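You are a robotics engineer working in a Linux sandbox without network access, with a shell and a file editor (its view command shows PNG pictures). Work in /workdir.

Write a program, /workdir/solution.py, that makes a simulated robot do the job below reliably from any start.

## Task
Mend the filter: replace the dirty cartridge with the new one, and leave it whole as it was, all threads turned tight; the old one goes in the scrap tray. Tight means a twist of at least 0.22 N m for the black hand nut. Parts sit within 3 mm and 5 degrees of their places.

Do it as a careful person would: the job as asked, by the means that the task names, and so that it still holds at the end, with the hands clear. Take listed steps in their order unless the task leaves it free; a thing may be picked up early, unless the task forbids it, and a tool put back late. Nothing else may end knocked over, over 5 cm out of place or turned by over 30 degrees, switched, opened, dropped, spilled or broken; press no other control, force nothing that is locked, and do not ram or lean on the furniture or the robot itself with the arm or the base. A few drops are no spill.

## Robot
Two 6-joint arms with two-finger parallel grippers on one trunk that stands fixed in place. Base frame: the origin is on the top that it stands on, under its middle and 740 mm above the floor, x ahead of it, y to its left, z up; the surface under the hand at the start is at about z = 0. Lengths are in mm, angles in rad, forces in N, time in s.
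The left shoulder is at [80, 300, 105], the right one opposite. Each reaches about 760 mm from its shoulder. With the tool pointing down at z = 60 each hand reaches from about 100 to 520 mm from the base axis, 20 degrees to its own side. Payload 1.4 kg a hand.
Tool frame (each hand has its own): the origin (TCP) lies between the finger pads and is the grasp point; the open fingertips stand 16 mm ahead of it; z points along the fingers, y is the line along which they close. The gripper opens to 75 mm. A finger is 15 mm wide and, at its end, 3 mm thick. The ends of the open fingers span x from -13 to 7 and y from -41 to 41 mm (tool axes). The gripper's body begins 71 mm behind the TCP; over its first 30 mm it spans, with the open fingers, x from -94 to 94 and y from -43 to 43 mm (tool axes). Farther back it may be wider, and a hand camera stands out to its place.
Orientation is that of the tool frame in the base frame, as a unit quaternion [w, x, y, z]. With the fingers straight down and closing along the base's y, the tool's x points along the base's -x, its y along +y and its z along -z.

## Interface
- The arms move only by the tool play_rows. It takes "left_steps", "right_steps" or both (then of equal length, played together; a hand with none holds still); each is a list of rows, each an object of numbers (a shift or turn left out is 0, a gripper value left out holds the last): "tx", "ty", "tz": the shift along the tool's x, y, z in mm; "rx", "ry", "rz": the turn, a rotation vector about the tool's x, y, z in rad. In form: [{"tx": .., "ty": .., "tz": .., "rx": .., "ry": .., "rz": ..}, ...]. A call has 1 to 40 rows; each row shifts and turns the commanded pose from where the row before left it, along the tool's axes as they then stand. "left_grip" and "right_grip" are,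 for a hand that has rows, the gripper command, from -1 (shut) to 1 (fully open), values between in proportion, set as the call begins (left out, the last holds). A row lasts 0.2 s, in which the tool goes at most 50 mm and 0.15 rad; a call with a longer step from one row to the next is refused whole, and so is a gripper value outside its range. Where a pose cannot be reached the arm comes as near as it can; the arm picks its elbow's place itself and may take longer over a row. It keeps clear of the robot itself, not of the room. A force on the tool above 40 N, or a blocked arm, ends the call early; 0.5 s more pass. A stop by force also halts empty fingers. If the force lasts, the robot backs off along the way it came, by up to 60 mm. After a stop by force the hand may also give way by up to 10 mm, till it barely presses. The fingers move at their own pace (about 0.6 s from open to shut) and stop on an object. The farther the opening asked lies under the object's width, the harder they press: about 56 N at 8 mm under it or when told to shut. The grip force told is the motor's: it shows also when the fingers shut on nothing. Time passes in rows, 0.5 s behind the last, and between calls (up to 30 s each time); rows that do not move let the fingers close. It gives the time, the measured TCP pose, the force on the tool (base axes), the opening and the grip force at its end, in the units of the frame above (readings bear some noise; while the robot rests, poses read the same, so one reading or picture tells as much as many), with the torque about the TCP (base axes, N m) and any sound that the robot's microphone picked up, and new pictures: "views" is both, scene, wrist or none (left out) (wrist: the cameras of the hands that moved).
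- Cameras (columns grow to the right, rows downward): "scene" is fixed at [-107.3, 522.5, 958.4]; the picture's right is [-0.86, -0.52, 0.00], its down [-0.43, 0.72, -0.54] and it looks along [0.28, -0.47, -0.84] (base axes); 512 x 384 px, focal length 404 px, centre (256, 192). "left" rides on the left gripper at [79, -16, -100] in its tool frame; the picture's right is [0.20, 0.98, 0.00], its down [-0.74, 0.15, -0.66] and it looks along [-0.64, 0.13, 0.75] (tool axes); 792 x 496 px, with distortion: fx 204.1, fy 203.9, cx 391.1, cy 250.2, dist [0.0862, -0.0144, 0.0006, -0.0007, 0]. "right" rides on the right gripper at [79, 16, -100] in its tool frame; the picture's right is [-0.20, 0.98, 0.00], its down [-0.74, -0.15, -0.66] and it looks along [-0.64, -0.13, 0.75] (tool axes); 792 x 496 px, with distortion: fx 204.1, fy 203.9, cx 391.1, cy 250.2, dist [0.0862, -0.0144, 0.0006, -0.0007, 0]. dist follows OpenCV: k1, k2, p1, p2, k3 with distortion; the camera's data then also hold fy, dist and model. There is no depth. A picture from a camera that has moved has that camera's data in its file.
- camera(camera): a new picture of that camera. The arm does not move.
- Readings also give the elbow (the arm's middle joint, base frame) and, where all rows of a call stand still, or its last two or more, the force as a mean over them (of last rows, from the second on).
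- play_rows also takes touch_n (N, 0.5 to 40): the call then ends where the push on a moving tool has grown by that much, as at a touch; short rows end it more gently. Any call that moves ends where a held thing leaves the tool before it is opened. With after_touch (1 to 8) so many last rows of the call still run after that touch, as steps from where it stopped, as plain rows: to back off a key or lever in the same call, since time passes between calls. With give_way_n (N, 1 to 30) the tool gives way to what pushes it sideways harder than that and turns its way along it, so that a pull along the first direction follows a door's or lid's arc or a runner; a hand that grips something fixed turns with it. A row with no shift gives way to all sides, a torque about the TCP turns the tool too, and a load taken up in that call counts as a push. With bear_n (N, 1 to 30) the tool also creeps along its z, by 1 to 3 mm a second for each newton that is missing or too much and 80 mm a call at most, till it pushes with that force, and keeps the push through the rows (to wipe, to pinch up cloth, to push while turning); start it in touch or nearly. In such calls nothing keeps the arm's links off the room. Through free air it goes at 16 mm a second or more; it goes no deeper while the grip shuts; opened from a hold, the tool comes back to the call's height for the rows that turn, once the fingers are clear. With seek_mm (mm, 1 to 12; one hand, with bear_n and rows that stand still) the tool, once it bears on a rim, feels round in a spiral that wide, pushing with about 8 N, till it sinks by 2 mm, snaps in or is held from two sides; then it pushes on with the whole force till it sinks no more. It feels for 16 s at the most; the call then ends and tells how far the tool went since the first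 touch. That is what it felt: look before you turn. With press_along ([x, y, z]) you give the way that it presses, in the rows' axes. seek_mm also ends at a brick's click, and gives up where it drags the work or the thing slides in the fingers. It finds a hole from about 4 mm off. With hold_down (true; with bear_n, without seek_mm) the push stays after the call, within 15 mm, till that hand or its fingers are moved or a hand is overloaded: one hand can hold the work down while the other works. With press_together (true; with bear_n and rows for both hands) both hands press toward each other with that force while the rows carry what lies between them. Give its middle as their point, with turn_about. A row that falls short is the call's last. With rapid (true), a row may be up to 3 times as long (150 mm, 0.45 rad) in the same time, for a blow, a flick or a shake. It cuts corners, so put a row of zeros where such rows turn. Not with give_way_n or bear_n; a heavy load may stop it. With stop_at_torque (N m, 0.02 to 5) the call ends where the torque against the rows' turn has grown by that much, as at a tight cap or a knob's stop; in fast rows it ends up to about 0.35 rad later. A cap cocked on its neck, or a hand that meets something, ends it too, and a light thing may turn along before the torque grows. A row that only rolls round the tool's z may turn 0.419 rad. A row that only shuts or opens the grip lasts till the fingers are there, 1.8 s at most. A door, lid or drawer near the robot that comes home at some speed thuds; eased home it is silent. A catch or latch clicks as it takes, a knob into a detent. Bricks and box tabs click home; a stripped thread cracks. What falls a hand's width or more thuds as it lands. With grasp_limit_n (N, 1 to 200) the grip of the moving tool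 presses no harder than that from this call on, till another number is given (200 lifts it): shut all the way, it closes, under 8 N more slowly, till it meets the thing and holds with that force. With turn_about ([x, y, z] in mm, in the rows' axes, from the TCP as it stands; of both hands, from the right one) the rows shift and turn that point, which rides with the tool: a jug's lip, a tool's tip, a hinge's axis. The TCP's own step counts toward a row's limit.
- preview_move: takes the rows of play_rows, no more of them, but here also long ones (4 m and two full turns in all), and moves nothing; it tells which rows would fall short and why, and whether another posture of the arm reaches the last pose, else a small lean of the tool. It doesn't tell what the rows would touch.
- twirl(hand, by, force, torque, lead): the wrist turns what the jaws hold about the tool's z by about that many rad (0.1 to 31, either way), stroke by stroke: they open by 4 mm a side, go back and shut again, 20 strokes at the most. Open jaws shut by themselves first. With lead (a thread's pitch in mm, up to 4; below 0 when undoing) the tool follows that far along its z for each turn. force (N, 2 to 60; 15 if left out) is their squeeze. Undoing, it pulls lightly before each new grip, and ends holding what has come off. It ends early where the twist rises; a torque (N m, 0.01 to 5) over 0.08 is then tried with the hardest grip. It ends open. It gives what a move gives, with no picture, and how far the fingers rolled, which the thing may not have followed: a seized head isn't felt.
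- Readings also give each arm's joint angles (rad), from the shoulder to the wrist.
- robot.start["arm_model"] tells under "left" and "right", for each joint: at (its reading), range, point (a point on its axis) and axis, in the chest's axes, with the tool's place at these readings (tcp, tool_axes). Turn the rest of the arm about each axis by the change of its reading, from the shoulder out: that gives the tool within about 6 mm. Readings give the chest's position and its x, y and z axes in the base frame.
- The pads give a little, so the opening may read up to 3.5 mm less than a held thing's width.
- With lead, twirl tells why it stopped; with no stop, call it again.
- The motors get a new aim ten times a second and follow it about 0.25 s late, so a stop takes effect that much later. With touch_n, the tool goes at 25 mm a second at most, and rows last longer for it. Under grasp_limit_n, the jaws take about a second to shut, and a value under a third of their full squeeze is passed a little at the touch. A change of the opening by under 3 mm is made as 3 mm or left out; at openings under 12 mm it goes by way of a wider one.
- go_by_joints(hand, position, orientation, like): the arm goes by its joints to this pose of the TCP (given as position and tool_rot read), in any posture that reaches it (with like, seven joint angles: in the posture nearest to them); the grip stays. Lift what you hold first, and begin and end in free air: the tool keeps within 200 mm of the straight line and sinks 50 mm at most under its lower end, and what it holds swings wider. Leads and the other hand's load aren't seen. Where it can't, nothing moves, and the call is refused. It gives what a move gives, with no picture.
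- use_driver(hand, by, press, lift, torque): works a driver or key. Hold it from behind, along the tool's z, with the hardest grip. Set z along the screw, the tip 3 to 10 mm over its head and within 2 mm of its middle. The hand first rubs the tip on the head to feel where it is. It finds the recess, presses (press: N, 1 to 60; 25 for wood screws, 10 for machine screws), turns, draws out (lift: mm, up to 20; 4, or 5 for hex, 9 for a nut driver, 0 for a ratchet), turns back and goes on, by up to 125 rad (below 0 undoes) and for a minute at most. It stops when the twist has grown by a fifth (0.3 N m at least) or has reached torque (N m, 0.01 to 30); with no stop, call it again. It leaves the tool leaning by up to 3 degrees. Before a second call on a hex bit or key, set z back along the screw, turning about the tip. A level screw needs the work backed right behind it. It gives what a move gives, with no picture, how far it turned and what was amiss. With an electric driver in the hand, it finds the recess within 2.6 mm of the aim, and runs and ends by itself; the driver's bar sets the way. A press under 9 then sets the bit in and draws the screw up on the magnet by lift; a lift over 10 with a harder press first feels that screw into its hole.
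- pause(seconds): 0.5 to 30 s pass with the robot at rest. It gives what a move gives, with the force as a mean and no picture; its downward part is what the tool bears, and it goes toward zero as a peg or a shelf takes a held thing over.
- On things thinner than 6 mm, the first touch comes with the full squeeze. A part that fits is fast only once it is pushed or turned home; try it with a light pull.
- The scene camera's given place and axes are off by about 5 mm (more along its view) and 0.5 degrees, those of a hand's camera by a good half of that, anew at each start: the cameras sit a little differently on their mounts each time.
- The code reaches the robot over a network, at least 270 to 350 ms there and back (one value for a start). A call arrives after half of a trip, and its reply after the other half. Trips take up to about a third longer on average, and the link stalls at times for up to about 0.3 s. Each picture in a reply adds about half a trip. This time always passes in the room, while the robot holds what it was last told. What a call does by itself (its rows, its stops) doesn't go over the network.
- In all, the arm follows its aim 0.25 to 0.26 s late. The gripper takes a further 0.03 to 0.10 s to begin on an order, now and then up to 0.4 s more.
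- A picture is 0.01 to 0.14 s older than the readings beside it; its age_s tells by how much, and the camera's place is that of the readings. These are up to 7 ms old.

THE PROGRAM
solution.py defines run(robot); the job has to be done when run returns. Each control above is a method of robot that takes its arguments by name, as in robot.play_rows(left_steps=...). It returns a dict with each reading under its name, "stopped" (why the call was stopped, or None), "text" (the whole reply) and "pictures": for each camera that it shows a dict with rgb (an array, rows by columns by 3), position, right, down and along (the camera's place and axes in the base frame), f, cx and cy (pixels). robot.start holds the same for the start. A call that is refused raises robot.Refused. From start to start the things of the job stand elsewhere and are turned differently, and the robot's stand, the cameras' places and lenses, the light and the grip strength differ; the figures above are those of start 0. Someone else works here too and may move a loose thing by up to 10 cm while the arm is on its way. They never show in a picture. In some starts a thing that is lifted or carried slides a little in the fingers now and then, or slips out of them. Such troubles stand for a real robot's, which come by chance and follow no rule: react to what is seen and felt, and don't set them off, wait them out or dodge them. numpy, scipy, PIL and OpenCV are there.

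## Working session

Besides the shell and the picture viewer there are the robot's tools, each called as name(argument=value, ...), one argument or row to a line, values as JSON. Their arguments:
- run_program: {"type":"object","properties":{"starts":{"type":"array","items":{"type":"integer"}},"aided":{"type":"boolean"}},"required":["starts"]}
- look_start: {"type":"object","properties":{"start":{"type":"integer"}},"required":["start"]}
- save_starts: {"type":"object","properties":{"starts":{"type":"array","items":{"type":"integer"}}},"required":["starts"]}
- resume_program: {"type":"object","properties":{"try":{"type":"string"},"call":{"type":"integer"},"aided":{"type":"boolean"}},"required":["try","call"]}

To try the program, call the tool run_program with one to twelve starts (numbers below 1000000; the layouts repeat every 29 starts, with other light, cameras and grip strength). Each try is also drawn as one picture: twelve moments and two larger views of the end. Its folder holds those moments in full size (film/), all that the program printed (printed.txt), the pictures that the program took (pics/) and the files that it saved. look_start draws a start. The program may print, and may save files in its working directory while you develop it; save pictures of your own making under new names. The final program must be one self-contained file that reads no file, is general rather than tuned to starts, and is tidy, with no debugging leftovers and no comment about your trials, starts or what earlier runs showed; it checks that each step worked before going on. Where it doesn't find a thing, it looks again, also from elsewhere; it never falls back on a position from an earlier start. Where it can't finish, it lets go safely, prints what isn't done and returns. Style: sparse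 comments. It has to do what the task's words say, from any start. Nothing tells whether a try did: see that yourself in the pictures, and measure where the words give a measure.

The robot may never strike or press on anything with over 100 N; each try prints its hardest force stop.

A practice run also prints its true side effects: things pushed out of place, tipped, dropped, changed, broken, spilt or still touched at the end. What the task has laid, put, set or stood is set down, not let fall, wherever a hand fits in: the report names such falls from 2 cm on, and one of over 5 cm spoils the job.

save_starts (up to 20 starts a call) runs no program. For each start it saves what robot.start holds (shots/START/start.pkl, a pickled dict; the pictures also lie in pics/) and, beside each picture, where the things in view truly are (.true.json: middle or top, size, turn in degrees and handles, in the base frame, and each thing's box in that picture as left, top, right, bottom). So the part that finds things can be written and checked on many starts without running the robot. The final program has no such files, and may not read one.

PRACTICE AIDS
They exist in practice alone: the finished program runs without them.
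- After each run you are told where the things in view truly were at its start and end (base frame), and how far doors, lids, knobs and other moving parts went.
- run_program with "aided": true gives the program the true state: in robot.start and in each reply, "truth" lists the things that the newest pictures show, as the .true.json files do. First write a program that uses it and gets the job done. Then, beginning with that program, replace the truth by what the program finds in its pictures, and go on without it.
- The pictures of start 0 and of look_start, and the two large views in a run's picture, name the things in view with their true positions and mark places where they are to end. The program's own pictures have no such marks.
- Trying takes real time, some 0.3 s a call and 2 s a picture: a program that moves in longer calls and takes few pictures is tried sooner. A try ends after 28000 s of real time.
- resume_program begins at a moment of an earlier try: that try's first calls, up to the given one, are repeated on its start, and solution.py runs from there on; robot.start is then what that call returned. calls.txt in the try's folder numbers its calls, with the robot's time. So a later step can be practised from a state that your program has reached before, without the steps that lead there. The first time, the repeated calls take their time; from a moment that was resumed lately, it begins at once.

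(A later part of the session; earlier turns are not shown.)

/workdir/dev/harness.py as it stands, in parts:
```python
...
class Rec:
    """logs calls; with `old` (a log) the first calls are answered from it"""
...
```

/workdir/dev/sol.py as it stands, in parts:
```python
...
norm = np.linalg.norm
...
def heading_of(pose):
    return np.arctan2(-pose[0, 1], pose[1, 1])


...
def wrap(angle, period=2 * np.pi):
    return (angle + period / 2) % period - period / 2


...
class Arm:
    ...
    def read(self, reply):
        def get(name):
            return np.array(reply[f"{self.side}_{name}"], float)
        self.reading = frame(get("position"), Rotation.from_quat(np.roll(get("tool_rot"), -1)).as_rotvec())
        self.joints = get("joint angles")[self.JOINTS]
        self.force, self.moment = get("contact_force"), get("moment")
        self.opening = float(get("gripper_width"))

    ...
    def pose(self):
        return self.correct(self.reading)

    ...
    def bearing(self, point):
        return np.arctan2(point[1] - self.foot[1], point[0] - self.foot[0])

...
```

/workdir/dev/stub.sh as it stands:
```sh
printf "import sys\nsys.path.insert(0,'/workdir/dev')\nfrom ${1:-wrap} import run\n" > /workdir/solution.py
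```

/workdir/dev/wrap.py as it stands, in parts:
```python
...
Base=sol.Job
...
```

run_program(
  starts=[316,317,318,319,320,321,322,323,324,325,326,327],
)

```text
start 316: the program ran to its end; ended at 1036 s after 404 calls; force stops 0; side effects: none; picture: runs/026_start316/film.png
truly, at the start (base frame, mm): water filter base middle [193.0, 30.0, 76.0], turned -84.0 degrees; cartridge middle [238.0, -153.0, 45.0], turned 117.0 degrees; clear filter housing middle [179.0, -8.0, 87.0], turned -84.0 degrees; black hand nut middle [179.0, -8.0, 153.0], turned -84.0 degrees; scrap top [255.0, 430.0, 4.0], turned -90.0 degrees; scrap tray middle [255.0, 430.0, 15.0], turned -90.0 degrees; leaflet middle [512.0, 75.0, 133.0], turned -71.0 degrees
truly, at the end (base frame, mm): water filter base middle [174.0, 21.0, 76.0], turned -57.0 degrees; clear filter housing middle [180.0, -20.0, 87.0], turned -65.0 degrees; black hand nut middle [180.0, -20.0, 152.0], turned -70.0 degrees; dirty cartridge middle [257.0, 432.0, 49.0], turned 44.0 degrees; scrap top [255.0, 430.0, 4.0], turned -90.0 degrees; scrap tray middle [255.0, 430.0, 15.0], turned -90.0 degrees; leaflet middle [512.0, 75.0, 133.0], turned -71.0 degrees
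The nut is tight at about 0.48 N m
The filter is mended.

start 317: the program ran to its end; ended at 957 s after 382 calls; force stops 0; side effects: none; picture: runs/026_start317/film.png
truly, at the start (base frame, mm): water filter base middle [234.0, 64.0, 76.0], turned -127.0 degrees; cartridge middle [292.0, -128.0, 45.0], turned 14.0 degrees; clear filter housing middle [198.0, 44.0, 87.0], turned -127.0 degrees; black hand nut middle [198.0, 44.0, 153.0], turned -127.0 degrees; scrap tray middle [255.0, 430.0, 15.0], turned -90.0 degrees; leaflet middle [552.0, 25.0, 133.0], turned -75.0 degrees
truly, at the end (base frame, mm): water filter base middle [234.0, 64.0, 76.0], turned -127.0 degrees; cartridge middle [199.0, 45.0, 75.0], turned 45.0 degrees; clear filter housing middle [198.0, 44.0, 87.0], turned -167.0 degrees; black hand nut middle [198.0, 44.0, 152.0], turned -140.0 degrees; dirty cartridge middle [256.0, 431.0, 49.0], turned -32.0 degrees; scrap tray middle [255.0, 430.0, 15.0], turned -90.0 degrees
The nut is tight at about 0.41 N m
The filter is mended.

start 318: the program ran to its end; ended at 1005 s after 377 calls; force stops 0; side effects: none; picture: runs/026_start318/film.png
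truly, at the start (base frame, mm): water filter base middle [258.0, 1.0, 76.0], turned -130.0 degrees; cartridge middle [239.0, -187.0, 45.0], turned -27.0 degrees; clear filter housing middle [221.0, -17.0, 87.0], turned -130.0 degrees; black hand nut middle [221.0, -17.0, 153.0], turned -130.0 degrees; scrap top [255.0, 380.0, 4.0], turned -90.0 degrees; scrap tray middle [255.0, 380.0, 15.0], turned -90.0 degrees; leaflet middle [540.0, 1.0, 133.0], turned -78.0 degrees
truly, at the end (base frame, mm): water filter base middle [258.0, 1.0, 76.0], turned -129.0 degrees; clear filter housing middle [221.0, -17.0, 87.0], turned -130.0 degrees; black hand nut middle [221.0, -17.0, 152.0], turned -136.0 degrees; dirty cartridge middle [255.0, 387.0, 49.0], turned -28.0 degrees; scrap top [255.0, 380.0, 4.0], turned -90.0 degrees; scrap tray middle [255.0, 380.0, 15.0], turned -90.0 degrees
The nut is tight at about 0.41 N m
The filter is mended.

start 319: the program ran to its end; ended at 1042 s after 380 calls; force stops 0; side effects: none; picture: runs/026_start319/film.png
truly, at the start (base frame, mm): water filter base middle [210.0, -47.0, 76.0], turned -84.0 degrees; cartridge middle [295.0, -248.0, 45.0], turned -16.0 degrees; clear filter housing middle [197.0, -86.0, 87.0], turned -84.0 degrees; black hand nut middle [197.0, -86.0, 153.0], turned -84.0 degrees; dirty cartridge middle [197.0, -86.0, 75.0], turned -84.0 degrees; scrap top [255.0, 380.0, 4.0], turned -90.0 degrees; scrap tray middle [255.0, 380.0, 15.0], turned -90.0 degrees; leaflet middle [479.0, -152.0, 133.0], turned -94.0 degrees
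truly, at the end (base frame, mm): water filter base middle [210.0, -48.0, 76.0], turned -82.0 degrees; cartridge middle [198.0, -87.0, 75.0], turned 29.0 degrees; clear filter housing middle [198.0, -87.0, 87.0], turned -81.0 degrees; black hand nut middle [198.0, -87.0, 152.0], turned -132.0 degrees; dirty cartridge middle [254.0, 385.0, 49.0], turned 26.0 degrees; scrap top [255.0, 380.0, 4.0], turned -90.0 degrees; scrap tray middle [255.0, 380.0, 15.0], turned -90.0 degrees; leaflet middle [479.0, -152.0, 133.0], turned -94.0 degrees
The nut is tight at about 0.43 N m
The filter is mended.

start 320: the program ran to its end; ended at 1038 s after 403 calls; force stops 0; side effects: none; picture: runs/026_start320/film.png
truly, at the start (base frame, mm): water filter base middle [243.0, -83.0, 76.0], turned -123.0 degrees; cartridge middle [189.0, -374.0, 45.0], turned -55.0 degrees; clear filter housing middle [208.0, -105.0, 87.0], turned -123.0 degrees; black hand nut middle [208.0, -105.0, 153.0], turned -123.0 degrees; scrap top [255.0, 230.0, 4.0], turned -90.0 degrees; leaflet middle [542.0, -201.0, 133.0], turned -80.0 degrees; scrap tray middle [255.0, 230.0, 15.0], turned -90.0 degrees
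truly, at the end (base frame, mm): water filter base middle [240.0, -85.0, 76.0], turned -116.0 degrees; clear filter housing middle [209.0, -110.0, 87.0], turned -116.0 degrees; black hand nut middle [208.0, -110.0, 152.0], turned -170.0 degrees; dirty cartridge middle [252.0, 232.0, 49.0], turned -52.0 degrees; scrap top [255.0, 230.0, 4.0], turned -90.0 degrees; scrap tray middle [255.0, 230.0, 15.0], turned -90.0 degrees; leaflet middle [542.0, -201.0, 133.0], turned -80.0 degrees
The nut is tight at about 0.45 N m
The filter is mended.

start 321: the program ran to its end; ended at 1031 s after 391 calls; force stops 0; side effects: none; picture: runs/026_start321/film.png
truly, at the start (base frame, mm): water filter base middle [174.0, 33.0, 76.0], turned -97.0 degrees; cartridge middle [193.0, -189.0, 45.0], turned -170.0 degrees; clear filter housing middle [152.0, -1.0, 87.0], turned -97.0 degrees; black hand nut middle [152.0, -1.0, 153.0], turned -97.0 degrees; dirty cartridge middle [152.0, -1.0, 75.0], turned -97.0 degrees; scrap top [255.0, 430.0, 4.0], turned -90.0 degrees; scrap tray middle [255.0, 430.0, 15.0], turned -90.0 degrees; leaflet middle [561.0, 61.0, 133.0], turned -103.0 degrees
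truly, at the end (base frame, mm): water filter base middle [174.0, 33.0, 76.0], turned -96.0 degrees; cartridge middle [152.0, -3.0, 75.0], turned -108.0 degrees; clear filter housing middle [152.0, -2.0, 87.0], turned -96.0 degrees; black hand nut middle [152.0, -2.0, 152.0], turned -110.0 degrees; dirty cartridge middle [255.0, 437.0, 49.0], turned 10.0 degrees; scrap top [255.0, 430.0, 4.0], turned -90.0 degrees; scrap tray middle [255.0, 430.0, 15.0], turned -90.0 degrees
The nut is tight at about 0.49 N m
The filter is mended.

start 322: the program ran to its end; ended at 1023 s after 394 calls; force stops 0; side effects: none; picture: runs/026_start322/film.png
truly, at the start (base frame, mm): water filter base middle [233.0, -69.0, 76.0], turned -93.0 degrees; cartridge middle [294.0, -233.0, 45.0], turned 136.0 degrees; clear filter housing middle [214.0, -105.0, 87.0], turned -93.0 degrees; black hand nut middle [214.0, -105.0, 153.0], turned -93.0 degrees; dirty cartridge middle [214.0, -105.0, 75.0], turned -93.0 degrees; scrap top [255.0, 230.0, 4.0], turned -90.0 degrees; leaflet middle [540.0, -188.0, 133.0], turned -80.0 degrees; scrap tray middle [255.0, 230.0, 15.0], turned -90.0 degrees
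truly, at the end (base frame, mm): water filter base middle [223.0, -74.0, 76.0], turned -84.0 degrees; cartridge middle [208.0, -112.0, 75.0], turned 172.0 degrees; clear filter housing middle [208.0, -112.0, 87.0], turned -86.0 degrees; black hand nut middle [209.0, -112.0, 152.0], turned -101.0 degrees; dirty cartridge middle [235.0, 231.0, 49.0], turned -4.0 degrees; scrap tray middle [255.0, 230.0, 15.0], turned -90.0 degrees; leaflet middle [540.0, -188.0, 133.0], turned -80.0 degrees
The nut is tight at about 0.44 N m
The filter is mended.

start 323: the program ran to its end; ended at 651 s after 205 calls; force stops 0; side effects: none; picture: runs/026_start323/film.png
truly, at the start (base frame, mm): water filter base middle [189.0, 47.0, 76.0], turned -47.0 degrees; cartridge middle [150.0, -221.0, 45.0], turned -99.0 degrees; clear filter housing middle [202.0, 8.0, 87.0], turned -47.0 degrees; black hand nut middle [202.0, 8.0, 153.0], turned -47.0 degrees; scrap top [205.0, 380.0, 4.0], turned -90.0 degrees; scrap tray middle [205.0, 380.0, 15.0], turned -90.0 degrees; leaflet middle [489.0, 56.0, 133.0], turned -107.0 degrees
truly, at the end (base frame, mm): water filter base middle [188.0, 47.0, 76.0], turned -46.0 degrees; cartridge middle [150.0, -221.0, 45.0], turned -99.0 degrees; clear filter housing middle [496.0, 636.0, 42.0], turned 20.0 degrees; black hand nut middle [311.0, 222.0, 9.0], turned -49.0 degrees; dirty cartridge middle [201.0, 8.0, 75.0], turned -46.0 degrees; scrap tray middle [205.0, 377.0, 15.0], turned -90.0 degrees; leaflet middle [489.0, 56.0, 133.0], turned -107.0 degrees
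Setback with the housing: the housing left the fingers
Gave up, as the housing was not found. Not done: take off the housing, put the dirty cartridge in the tray, fit the new cartridge, put the housing back, tighten the nut.

start 324: the program ran to its end; ended at 1004 s after 387 calls; force stops 0; side effects: none; picture: runs/026_start324/film.png
truly, at the start (base frame, mm): water filter base middle [179.0, 30.0, 76.0], turned -73.0 degrees; cartridge middle [244.0, -187.0, 45.0], turned 80.0 degrees; clear filter housing middle [173.0, -10.0, 87.0], turned -73.0 degrees; black hand nut middle [173.0, -10.0, 153.0], turned -73.0 degrees; dirty cartridge middle [173.0, -10.0, 75.0], turned -73.0 degrees; scrap top [255.0, 430.0, 4.0], turned -90.0 degrees; scrap tray middle [255.0, 430.0, 15.0], turned -90.0 degrees; leaflet middle [492.0, -24.0, 133.0], turned -91.0 degrees
truly, at the end (base frame, mm): water filter base middle [179.0, 30.0, 76.0], turned -73.0 degrees; cartridge middle [172.0, -11.0, 75.0], turned 128.0 degrees; clear filter housing middle [172.0, -11.0, 87.0], turned -73.0 degrees; black hand nut middle [173.0, -10.0, 152.0], turned -89.0 degrees; dirty cartridge middle [256.0, 438.0, 49.0], turned 21.0 degrees; scrap top [255.0, 430.0, 4.0], turned -90.0 degrees; scrap tray middle [255.0, 430.0, 15.0], turned -90.0 degrees
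The nut is tight at about 0.49 N m
The filter is mended.

start 325: the program ran to its end; ended at 1064 s after 423 calls; force stops 0; side effects: none; picture: runs/026_start325/film.png
truly, at the start (base frame, mm): water filter base middle [186.0, -23.0, 76.0], turned -60.0 degrees; cartridge middle [180.0, -222.0, 45.0], turned 13.0 degrees; clear filter housing middle [190.0, -63.0, 87.0], turned -60.0 degrees; black hand nut middle [190.0, -63.0, 153.0], turned -60.0 degrees; scrap top [205.0, 380.0, 4.0], turned -90.0 degrees; scrap tray middle [205.0, 380.0, 15.0], turned -90.0 degrees; leaflet middle [513.0, 40.0, 133.0], turned -75.0 degrees
truly, at the end (base frame, mm): water filter base middle [186.0, -23.0, 76.0], turned -60.0 degrees; clear filter housing middle [190.0, -64.0, 87.0], turned -58.0 degrees; black hand nut middle [190.0, -64.0, 152.0], turned -83.0 degrees; dirty cartridge middle [205.0, 386.0, 49.0], turned 49.0 degrees; scrap top [205.0, 380.0, 4.0], turned -90.0 degrees; scrap tray middle [205.0, 380.0, 15.0], turned -90.0 degrees
Setback with the housing: the housing left the fingers
The nut is tight at about 0.41 N m
The filter is mended.

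start 326: the program ran to its end; ended at 1019 s after 402 calls; force stops 0; side effects: none; picture: runs/026_start326/film.png
truly, at the start (base frame, mm): water filter base middle [273.0, -30.0, 76.0], turned -92.0 degrees; cartridge middle [254.0, -387.0, 45.0], turned -38.0 degrees; clear filter housing middle [255.0, -67.0, 87.0], turned -92.0 degrees; black hand nut middle [255.0, -67.0, 153.0], turned -92.0 degrees; dirty cartridge middle [255.0, -67.0, 75.0], turned -92.0 degrees; scrap top [255.0, 230.0, 4.0], turned -90.0 degrees; leaflet middle [528.0, -179.0, 133.0], turned -84.0 degrees; scrap tray middle [255.0, 230.0, 15.0], turned -90.0 degrees
truly, at the end (base frame, mm): water filter base middle [272.0, -31.0, 76.0], turned -91.0 degrees; cartridge middle [255.0, -68.0, 75.0], turned 91.0 degrees; clear filter housing middle [254.0, -68.0, 87.0], turned -88.0 degrees; black hand nut middle [254.0, -68.0, 152.0], turned -108.0 degrees; dirty cartridge middle [261.0, 233.0, 49.0], turned -35.0 degrees; scrap top [255.0, 230.0, 4.0], turned -90.0 degrees; scrap tray middle [255.0, 230.0, 15.0], turned -90.0 degrees; leaflet middle [528.0, -179.0, 133.0], turned -84.0 degrees
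Setback with the housing: the housing left the fingers
The nut is tight at about 0.42 N m
The filter is mended.

start 327: the program ran to its end; ended at 1045 s after 390 calls; force stops 0; side effects: none; picture: runs/026_start327/film.png
truly, at the start (base frame, mm): water filter base middle [209.0, 34.0, 76.0], turned -18.0 degrees; cartridge middle [277.0, -336.0, 45.0], turned -8.0 degrees; clear filter housing middle [239.0, 6.0, 87.0], turned -18.0 degrees; black hand nut middle [239.0, 6.0, 153.0], turned -18.0 degrees; dirty cartridge middle [239.0, 6.0, 75.0], turned -18.0 degrees; scrap top [255.0, 380.0, 4.0], turned -90.0 degrees; scrap tray middle [255.0, 380.0, 15.0], turned -90.0 degrees; leaflet middle [497.0, 22.0, 133.0], turned -76.0 degrees
truly, at the end (base frame, mm): water filter base middle [209.0, 34.0, 76.0], turned -18.0 degrees; cartridge middle [239.0, 5.0, 75.0], turned 71.0 degrees; clear filter housing middle [239.0, 5.0, 87.0], turned -17.0 degrees; black hand nut middle [239.0, 6.0, 152.0], turned -80.0 degrees; dirty cartridge middle [238.0, 384.0, 49.0], turned 78.0 degrees; scrap tray middle [255.0, 380.0, 15.0], turned -90.0 degrees
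The nut is tight at about 0.42 N m
The filter is mended.
```

View /workdir/runs/026_start316/film.png

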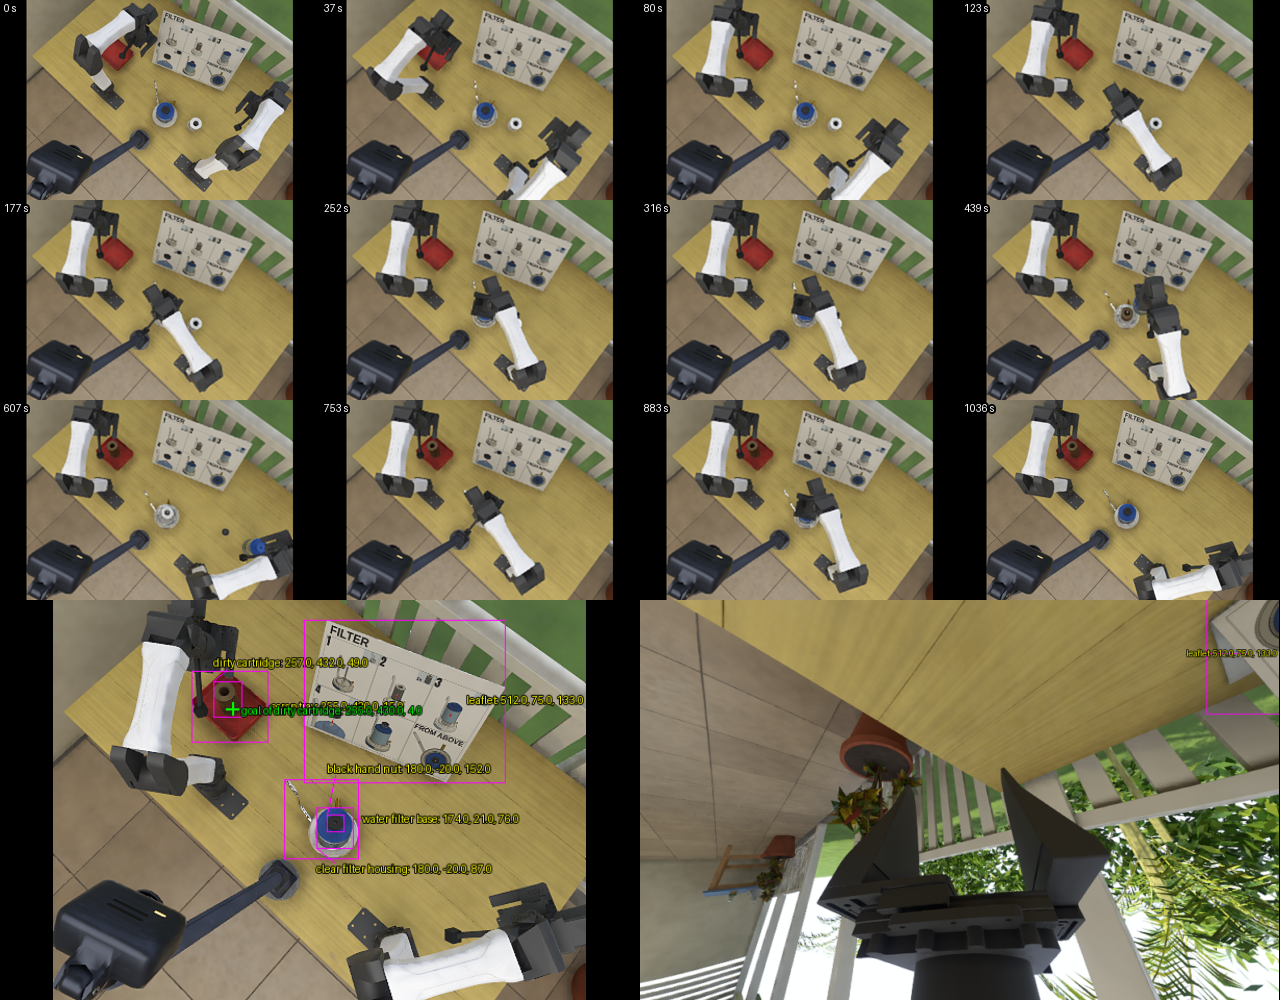

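View /workdir/runs/026_start323/film.png

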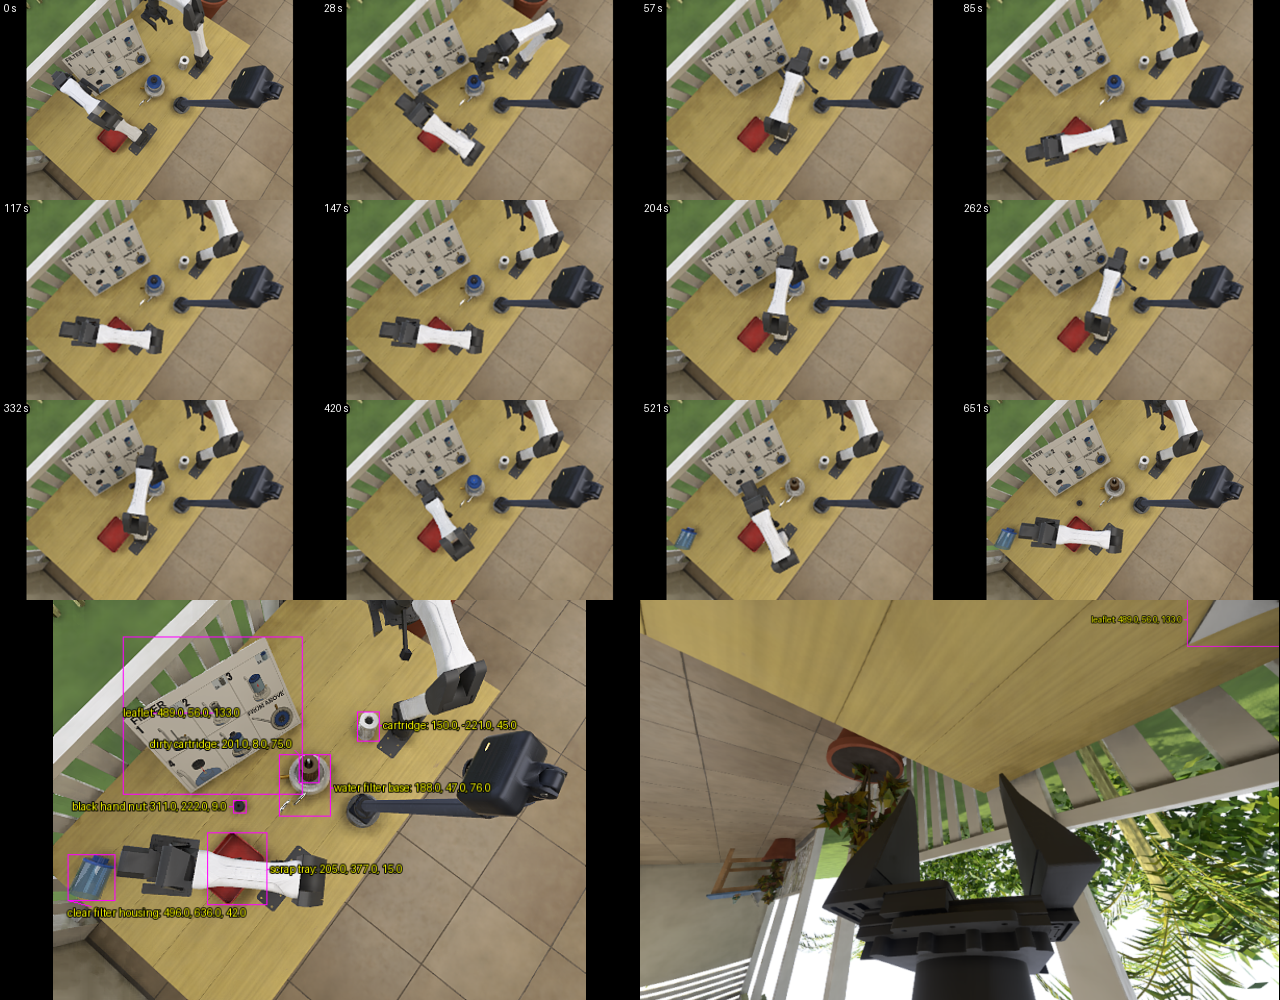

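```bash
cd /workdir; ls runs/026_start316 runs/026_start316/film; head -c 1500 runs/026_start316/calls.txt; cat dev/res.py; cat dev/wrap.py
```

```text
runs/026_start316:
calls.txt
film
film.png
pics
printed.txt
solution.py

runs/026_start316/film:
00_0s.png
01_37s.png
02_80s.png
03_123s.png
04_177s.png
05_252s.png
06_316s.png
07_439s.png
08_607s.png
09_753s.png
10_883s.png
11_1036s.png
1 2.6 s play_rows
2 5.3 s play_rows
3 10.6 s play_rows
4 11.7 s play_rows
5 15.4 s play_rows
6 16.5 s play_rows
7 22.4 s play_rows
8 23.6 s play_rows
9 27.3 s play_rows
10 28.4 s play_rows
11 30.4 s play_rows
12 31.5 s play_rows
13 37.2 s play_rows
14 38.2 s play_rows
15 44.1 s play_rows
16 45.2 s play_rows
17 49.1 s play_rows
18 52.8 s play_rows
19 53.9 s play_rows
20 58.0 s play_rows
21 59.1 s play_rows
22 65.1 s play_rows
23 66.2 s play_rows
24 70.0 s play_rows
25 71.1 s play_rows
26 73.2 s play_rows
27 74.3 s play_rows
28 79.8 s play_rows
29 80.8 s play_rows
30 87.0 s play_rows
31 88.1 s play_rows
32 96.4 s play_rows
33 97.5 s play_rows
34 100.4 s play_rows
35 101.7 s play_rows
36 102.8 s play_rows
37 104.5 s play_rows
38 105.9 s play_rows
39 108.4 s play_rows
40 109.7 s play_rows
41 111.5 s play_rows
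42 116.3 s play_rows
43 117.6 s play_rows
44 121.7 s play_rows
45 123.0 s play_rows
46 124.7 s play_rows
47 129.7 s play_rows
48 131.2 s play_rows
49 135.2 s play_rows
50 136.5 s play_rows
51 138.2 s play_rows
52 143.1 s play_rows
53 144.6 s play_rows
54 148.8 s play_rows
55 150.7 s play_rows
56 155.6 s play_rows
57 157.5 s play_rows
58 161.6 s play_rows
59 162.6 s play_rows
60 164.3 s play_rows
61 166.2 s play_rows
62 171.1 s play_rows
63 172.6 s play_rows
64 176.7 s play_rows
65 177.9 s play_rows
66 179.8 s play_rows
67 184.6 s play_rows
68 186.2 s play_rows
69 190.4 s play_rows
70 191.6 s play_rows
71 193.5 s play_rows
72 198.4 s play_rows
73 199.8 s play_rows
74 203.9 s """resume: replays RUN up to UPTO with the present code, then goes on"""
from wrap import *
import contextlib
RUN,UPTO,*STOP=eval(open('/workdir/dev/res.txt').read())
class Job(Job):
    def mark(s):
        print('==== STEP',s.steps[0][2],'call',s.robot.n)
        if STOP and s.robot.n>UPTO and 6-len(s.steps)>=STOP[0]: raise End
    def debug(s,*a):
        if s.robot.n>UPTO: super().debug(*a)
sol.Job=Job
def run(robot):
    try:
        with open('log.txt','w',buffering=1) as f, contextlib.redirect_stdout(f): sol.run(Rec(robot,getlog(RUN),UPTO))
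    except End: pass
    finally: print(''.join(l for l in open('log.txt') if l.startswith(('Setback','The ','Gave','REPLAY')))[-900:])
import numpy as np, cv2, os, pickle, glob, time, traceback, sys
import sol
from sol import *
from harness import Rec,getlog,End,unpack
TN={'filter':'clear filter housing','housing':'clear filter housing','nut':'black hand nut','new cartridge':'cartridge','dirty cartridge':'dirty cartridge'}
Base=sol.Job
class Job(Base):
    out='dbg'
    def call(s,arm,rows,**a):
        r=super().call(arm,rows,**a)
        if 'views' not in a:
            P=arm.pose; o={k.replace(arm.side+'_',''):round(v,2) for k,v in a.items()}
            print(s.robot.n,'t%.0f'%r['time'],arm.side[0],len(rows),o or '','p',P[:3,3].round(1),'h%.2f'%wrap(heading_of(P)-arm.bearing(P[:3,3])),'F',arm.force,'M',arm.moment,'w',arm.opening,r[arm.side+'_grip_force'],(r['stopped'] or '')[:110],*[l for l in r['text'].split('\n') if not l.startswith(('left','right','time','chest','stopped in'))])
        return r
    def debug(s,view,thing,targets,miss,match,surprise,pose):
        name=thing.name if thing else 'fingers'
        t=s.robot.truths.get(TN.get(name))
        print(s.robot.n,'  see',name,'n',len(miss),'match %.2f med %.2f surprise %.0f'%(match,np.median(abs(miss)),surprise),'at',pose[:3,3].round(1),'tilt',np.degrees(pose[:2,2]).round(1),*(['truth',t['centre'],t['foot_top_z'][0],t['tilt']] if t and thing else []),'FAIL' if match<.55 or surprise>60 else '')
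        os.makedirs(s.out,exist_ok=True)
        c=np.clip((targets.min(0)+targets.max(0))/2,(130,130),(662,366)).astype(int)-130
        im=view.picture['rgb'][c[1]:c[1]+260,c[0]:c[0]+260]
        im=cv2.resize((255*(im/255.)**.7).astype(np.uint8),None,fx=2,fy=2,interpolation=cv2.INTER_CUBIC)
        for u,m in zip(targets,miss): cv2.circle(im,tuple(((u-c+.5)*2).astype(int).tolist()),1,(0,255,0) if abs(m)<.9 else (255,0,0),-1)
        im=np.ascontiguousarray(im[::-1,::-1]); cv2.putText(im,'%d %s %.2f'%(s.robot.n,name,match),(5,20),0,.7,(255,0,255),2)
        cv2.imwrite('%s/%03d_%s.jpg'%(s.out,s.robot.n,name.replace(' ','_')),im[...,::-1])
    def mark(s):
        print('==== STEP',s.steps[0][2],'call',s.robot.n)
        if s.robot.robot is None: return
        r=s.robot; s.robot=None
        pickle.dump((s,r.n,r.truths),open(f'ck_{6-len(s.steps)}.pkl','wb')); s.robot=r
sol.Job=Job
def run(robot):
    import contextlib
    try:
        with open('log.txt','w',buffering=1) as f, contextlib.redirect_stdout(f): sol.run(Rec(robot))
    finally: print(''.join(l for l in open('log.txt') if l.startswith(('Setback','The ','Gave')))[-900:])
def resume(robot,run,k):
    s,n,t=pickle.load(open(glob.glob(f'/workdir/runs/{run}*/ck_{k}.pkl')[0],'rb'))
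    s.robot=Rec(robot); s.robot.n=n; s.robot.truths=t; s.survey=lambda:None
    del s.survey; Job.survey=lambda s:None
    sol.Job=lambda r:s
    sol.run(robot)
if __name__=='__main__':
    Job.out='/tmp/dbg'
    try: sol.run(Rec(None,getlog(sys.argv[1])))
    except End: print('END OF LOG')
```

```bash
cd /workdir; cat dev/harness.py; cat dev/exp.py | head -60; ls runs/026_start316/pics | head -30; cat shots/0/pics/000_scene.true.json 2>/dev/null | head -c 1200
```

```text
import pickle, cv2, numpy as np, glob, traceback
np.set_printoptions(precision=2,suppress=True,linewidth=170)
def pack(r):
    r=dict(r); r['pictures']={c:{**p,'rgb':cv2.imencode('.png',p['rgb'])[1]} for c,p in (r.get('pictures') or {}).items()}; return r
def unpack(r):
    r=dict(r); r['pictures']={c:{**p,'rgb':cv2.imdecode(p['rgb'],1)} for c,p in r['pictures'].items()}; return r
def getlog(run):
    out=[]
    with open(sorted(glob.glob(f'/workdir/runs/{run}*/log.pk'),key=len)[0],'rb') as f:
        while True:
            try: out.append(pickle.load(f))
            except EOFError: return out
class End(BaseException): pass
class Rec:
    """logs calls; with `old` (a log) the first calls are answered from it"""
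    def __init__(s,robot,old=None,upto=None):
        s.robot=robot; s.old=old[:None if upto is None else upto+1] if old else None; s.n=0
        s.start=unpack(old[0][2]) if old else robot.start
        s.Refused=robot.Refused if robot else type('Refused',(Exception,),{})
        s.f=open('log.pk','wb') if robot else None
        s.last=s.start; s.truths={}; s.put('start',{},s.start)
    def put(s,name,k,r):
        s.last=r
        for t in r.get('truth') or []: s.truths[t['name']]=t
        if s.f: pickle.dump((name,k,pack(r)),s.f); s.f.flush()
    def __getattr__(s,name):
        def call(**k):
            s.n+=1
            if s.old and s.n<len(s.old):
                if s.old[s.n][0]!=name: print('REPLAY MISMATCH',s.n,name,s.old[s.n][0]); raise End
                r=unpack(s.old[s.n][2]); k=s.old[s.n][1]
            elif s.robot is None: raise End
            else: r=getattr(s.robot,name)(**k)
            s.put(name,k,r); return r
        return call
def save(b,name):
    r=b.robot; b.robot=None
    pickle.dump((b,r.n,r.truths),open(f'ck_{name}.pkl','wb')); b.robot=r
    print('CHECKPOINT',name,'after call',r.n)
def restore(robot,run,name):
    b,n,t=pickle.load(open(glob.glob(f'/workdir/runs/{run}*/ck_{name}.pkl')[0],'rb'))
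    b.robot=Rec(robot); b.robot.n=n; b.robot.truths=t
    for k,a in enumerate(b.arms): a.errors=b.state[15*k:15*k+15]
    return b
import sol
from wrap import *
PLAN=[('new',2),('nut',4),('housing',2),('old',2)]
class Job(Job):
    sab=0
    def travel(s,arm,goal,**o):
        if arm.held and s.sab:
            s.sab=0; t=arm.held
            a=arm.midway(s.aloft(arm,arm.goal),s.cruising(arm)); s.move(arm,s.aloft(arm,arm.goal),a,pace=18)
            spot=arm.foot+polar(260,s.rng.uniform(-.1,.4)*arm.outward+(0.9 if arm.outward>0 else 0))
            b=arm.midway(t.carried(spot,arm.bearing(spot)),s.cruising(arm)); 
            c=spin(arm.foot,s.rng.choice([-.25,.25]))@b
            s.move(arm,c,pace=18)
            s.play(arm,s.path(arm,arm.goal,b,18)[:2]); 
            arm.held=None; t.arm=None
            s.play(arm,s.path(arm,arm.goal,spin(c[:3,3],0)@b@inv(c)@b,18),grip=OPEN); arm.anchor()
            s.call(arm,[{}]*5)
            print('#### DROPPED',t.name,s.robot.truths.get(TN[t.name]))
            raise Trouble('dropped on purpose')
        return super().travel(arm,goal,**o)
    def mend(s):
        s.rng=np.random.default_rng(int(abs(s.arms[0].reading[0,3])*10))
        s.survey()
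        for name,n in PLAN:
            t=getattr(s,name)
            for k in range(n):
                s.sab=1; print('==== DROP TEST',name,k,'call',s.robot.n)
                try: s.transfer(t,s.put_aside)
                except Trouble as e: print('#### FAILED',e); break
                print('#### RESULT',s.robot.truths.get(TN[t.name]))
sol.Job=Job
def run(robot): sol.run(Rec(robot))
000_left.json
000_left.png
000_right.json
000_right.png
000_scene.json
000_scene.png
006_left.json
006_left.png
008_left.json
008_left.png
012_left.json
012_left.png
014_left.json
014_left.png
017_left.json
017_left.png
020_left.json
020_left.png
023_left.json
023_left.png
027_right.json
027_right.png
030_right.json
030_right.png
033_right.json
033_right.png
035_right.json
035_right.png
038_right.json
038_right.png
{"time_s": 0.0, "things": [{"name": "water filter base", "centre": [210.0, -47.0, 76.0], "size": [202.0, 163.0, 152.0], "yaw": -84.0, "tilt": 0, "foot_top_z": [0.0, 152.0], "box": [223, 158, 299, 195]}, {"name": "cartridge", "centre": [295.0, -248.0, 45.0], "size": [57.0, 57.0, 90.0], "yaw": -16.0, "tilt": 0, "foot_top_z": [0.0, 90.0], "box": [265, 102, 285, 135]}, {"name": "clear filter housing", "centre": [197.0, -86.0, 87.0], "size": [84.0, 84.0, 114.0], "yaw": -84.0, "tilt": 0, "foot_top_z": [30.0, 144.0], "box": [262, 139, 294, 183]}, {"name": "black hand nut", "centre": [197.0, -86.0, 153.0], "size": [36.0, 36.0, 17.0], "yaw": -84.0, "tilt": 0, "foot_top_z": [144.0, 161.0], "box": [271, 136, 285, 150]}, {"name": "dirty cartridge", "centre": [197.0, -86.0, 75.0], "size": [57.0, 57.0, 90.0], "yaw": -84.0, "tilt": 0, "foot_top_z": [30.0, 120.0], "box": [267, 162, 287, 179]}, {"name": "scrap", "top": [255.0, 380.0, 4.0], "size": [164.0, 134.0], "yaw": -90.0}, {"name": "scrap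 tray", "centre": [255.0, 380.0, 15.0], "size": [170.0, 140.0, 30.0], "yaw": -90.0, "tilt": 0, "foot_top_z": [0.0, 30.0], "box": [113, 258, 201, 347]}, {"name": "leaflet", "centre": [479.0, -152.0, 133.0], "si
```

```bash
cd /workdir; cat > dev/exp3.py <<'EOF'
"""stops after STOP steps; logs the base's true place after every stroke"""
from wrap import *
import contextlib
STOP=eval(open('/workdir/dev/exp3.txt').read())
class Job(Job):
    def mark(s):
        print('==== STEP',s.steps[0][2],'call',s.robot.n)
        if 6-len(s.steps)>=STOP: raise End
    def call(s,arm,rows,**a):
        if 'views' not in a and s.robot.n>40 and norm((arm.pose[:3,3]-s.base.place)[:2])<40 and arm.pose[2,3]<175:
            r=Base.call(s,arm,rows,views='both',**a)
            P=arm.pose; o={k.replace(arm.side+'_',''):round(v,2) for k,v in a.items()}
            T={t['name']:t for t in r.get('truth') or []}
            g=lambda n:(T[n]['centre'],T[n]['yaw'],T[n]['tilt']) if n in T else None
            print(s.robot.n,arm.side[0],len(rows),o or '','p',P[:3,3].round(1),'h%.2f'%wrap(heading_of(P)-arm.bearing(P[:3,3])),'F',arm.force,'M',arm.moment,'w',arm.opening,(r['stopped'] or '')[:60],'B',g('water filter base'),'N',g('black hand nut'))
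            return r
        return super().call(arm,rows,**a)
sol.Job=Job
def run(robot):
    try:
        with open('log.txt','w',buffering=1) as f, contextlib.redirect_stdout(f): sol.run(Rec(robot))
    except End: pass
    finally: print(''.join(l for l in open('log.txt') if l.startswith(('Setback','The ','Gave','REPLAY')))[-900:])
EOF
echo 2 > dev/exp3.txt; sh dev/stub.sh exp3; cp dev/sol.py dev/sol_027.py
```

```text
(no output)
```

run_program(
  starts=[316,320,322],
  aided=true,
)

```text
start 316: the program ran to its end; ended at 504 s after 177 calls; force stops 0; side effects: none; picture: runs/027_start316/film.png
truly, at the start (base frame, mm): water filter base middle [193.0, 30.0, 76.0], turned -84.0 degrees; cartridge middle [238.0, -153.0, 45.0], turned 117.0 degrees; clear filter housing middle [179.0, -8.0, 87.0], turned -84.0 degrees; black hand nut middle [179.0, -8.0, 153.0], turned -84.0 degrees; scrap top [255.0, 430.0, 4.0], turned -90.0 degrees; scrap tray middle [255.0, 430.0, 15.0], turned -90.0 degrees; leaflet middle [512.0, 75.0, 133.0], turned -71.0 degrees
truly, at the end (base frame, mm): water filter base middle [176.0, 19.0, 76.0], turned -68.0 degrees; cartridge middle [238.0, -153.0, 45.0], turned 117.0 degrees; clear filter housing middle [291.0, -420.0, 57.0], turned -164.0 degrees; black hand nut middle [326.0, -297.0, 9.0], turned -78.0 degrees; dirty cartridge middle [174.0, -22.0, 75.0], turned -68.0 degrees; scrap top [255.0, 430.0, 4.0], turned -90.0 degrees; scrap tray middle [255.0, 430.0, 15.0], turned -90.0 degrees; leaflet middle [512.0, 75.0, 133.0], turned -71.0 degrees

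start 320: the program ran to its end; ended at 473 s after 167 calls; force stops 0; side effects: none; picture: runs/027_start320/film.png
truly, at the start (base frame, mm): water filter base middle [243.0, -83.0, 76.0], turned -123.0 degrees; cartridge middle [189.0, -374.0, 45.0], turned -55.0 degrees; clear filter housing middle [208.0, -105.0, 87.0], turned -123.0 degrees; black hand nut middle [208.0, -105.0, 153.0], turned -123.0 degrees; scrap top [255.0, 230.0, 4.0], turned -90.0 degrees; leaflet middle [542.0, -201.0, 133.0], turned -80.0 degrees; scrap tray middle [255.0, 230.0, 15.0], turned -90.0 degrees
truly, at the end (base frame, mm): water filter base middle [240.0, -85.0, 76.0], turned -115.0 degrees; cartridge middle [189.0, -374.0, 45.0], turned -55.0 degrees; clear filter housing middle [257.0, -544.0, 57.0], turned 143.0 degrees; black hand nut middle [312.0, -246.0, 9.0], turned -93.0 degrees; dirty cartridge middle [210.0, -112.0, 75.0], turned -115.0 degrees; scrap top [255.0, 230.0, 4.0], turned -90.0 degrees; scrap tray middle [255.0, 230.0, 15.0], turned -90.0 degrees; leaflet middle [542.0, -201.0, 133.0], turned -80.0 degrees

start 322: the program ran to its end; ended at 486 s after 170 calls; force stops 0; side effects: none; picture: runs/027_start322/film.png
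truly, at the start (base frame, mm): water filter base middle [233.0, -69.0, 76.0], turned -93.0 degrees; cartridge middle [294.0, -233.0, 45.0], turned 136.0 degrees; clear filter housing middle [214.0, -105.0, 87.0], turned -93.0 degrees; black hand nut middle [214.0, -105.0, 153.0], turned -93.0 degrees; dirty cartridge middle [214.0, -105.0, 75.0], turned -93.0 degrees; scrap top [255.0, 230.0, 4.0], turned -90.0 degrees; leaflet middle [540.0, -188.0, 133.0], turned -80.0 degrees; scrap tray middle [255.0, 230.0, 15.0], turned -90.0 degrees
truly, at the end (base frame, mm): water filter base middle [212.0, -79.0, 76.0], turned -74.0 degrees; cartridge middle [294.0, -233.0, 45.0], turned 136.0 degrees; clear filter housing middle [226.0, -501.0, 57.0], turned -177.0 degrees; black hand nut middle [305.0, -400.0, 9.0], turned -91.0 degrees; dirty cartridge middle [206.0, -120.0, 75.0], turned -74.0 degrees; scrap top [255.0, 230.0, 4.0], turned -90.0 degrees; scrap tray middle [255.0, 230.0, 15.0], turned -90.0 degrees; leaflet middle [540.0, -188.0, 133.0], turned -80.0 degrees
```

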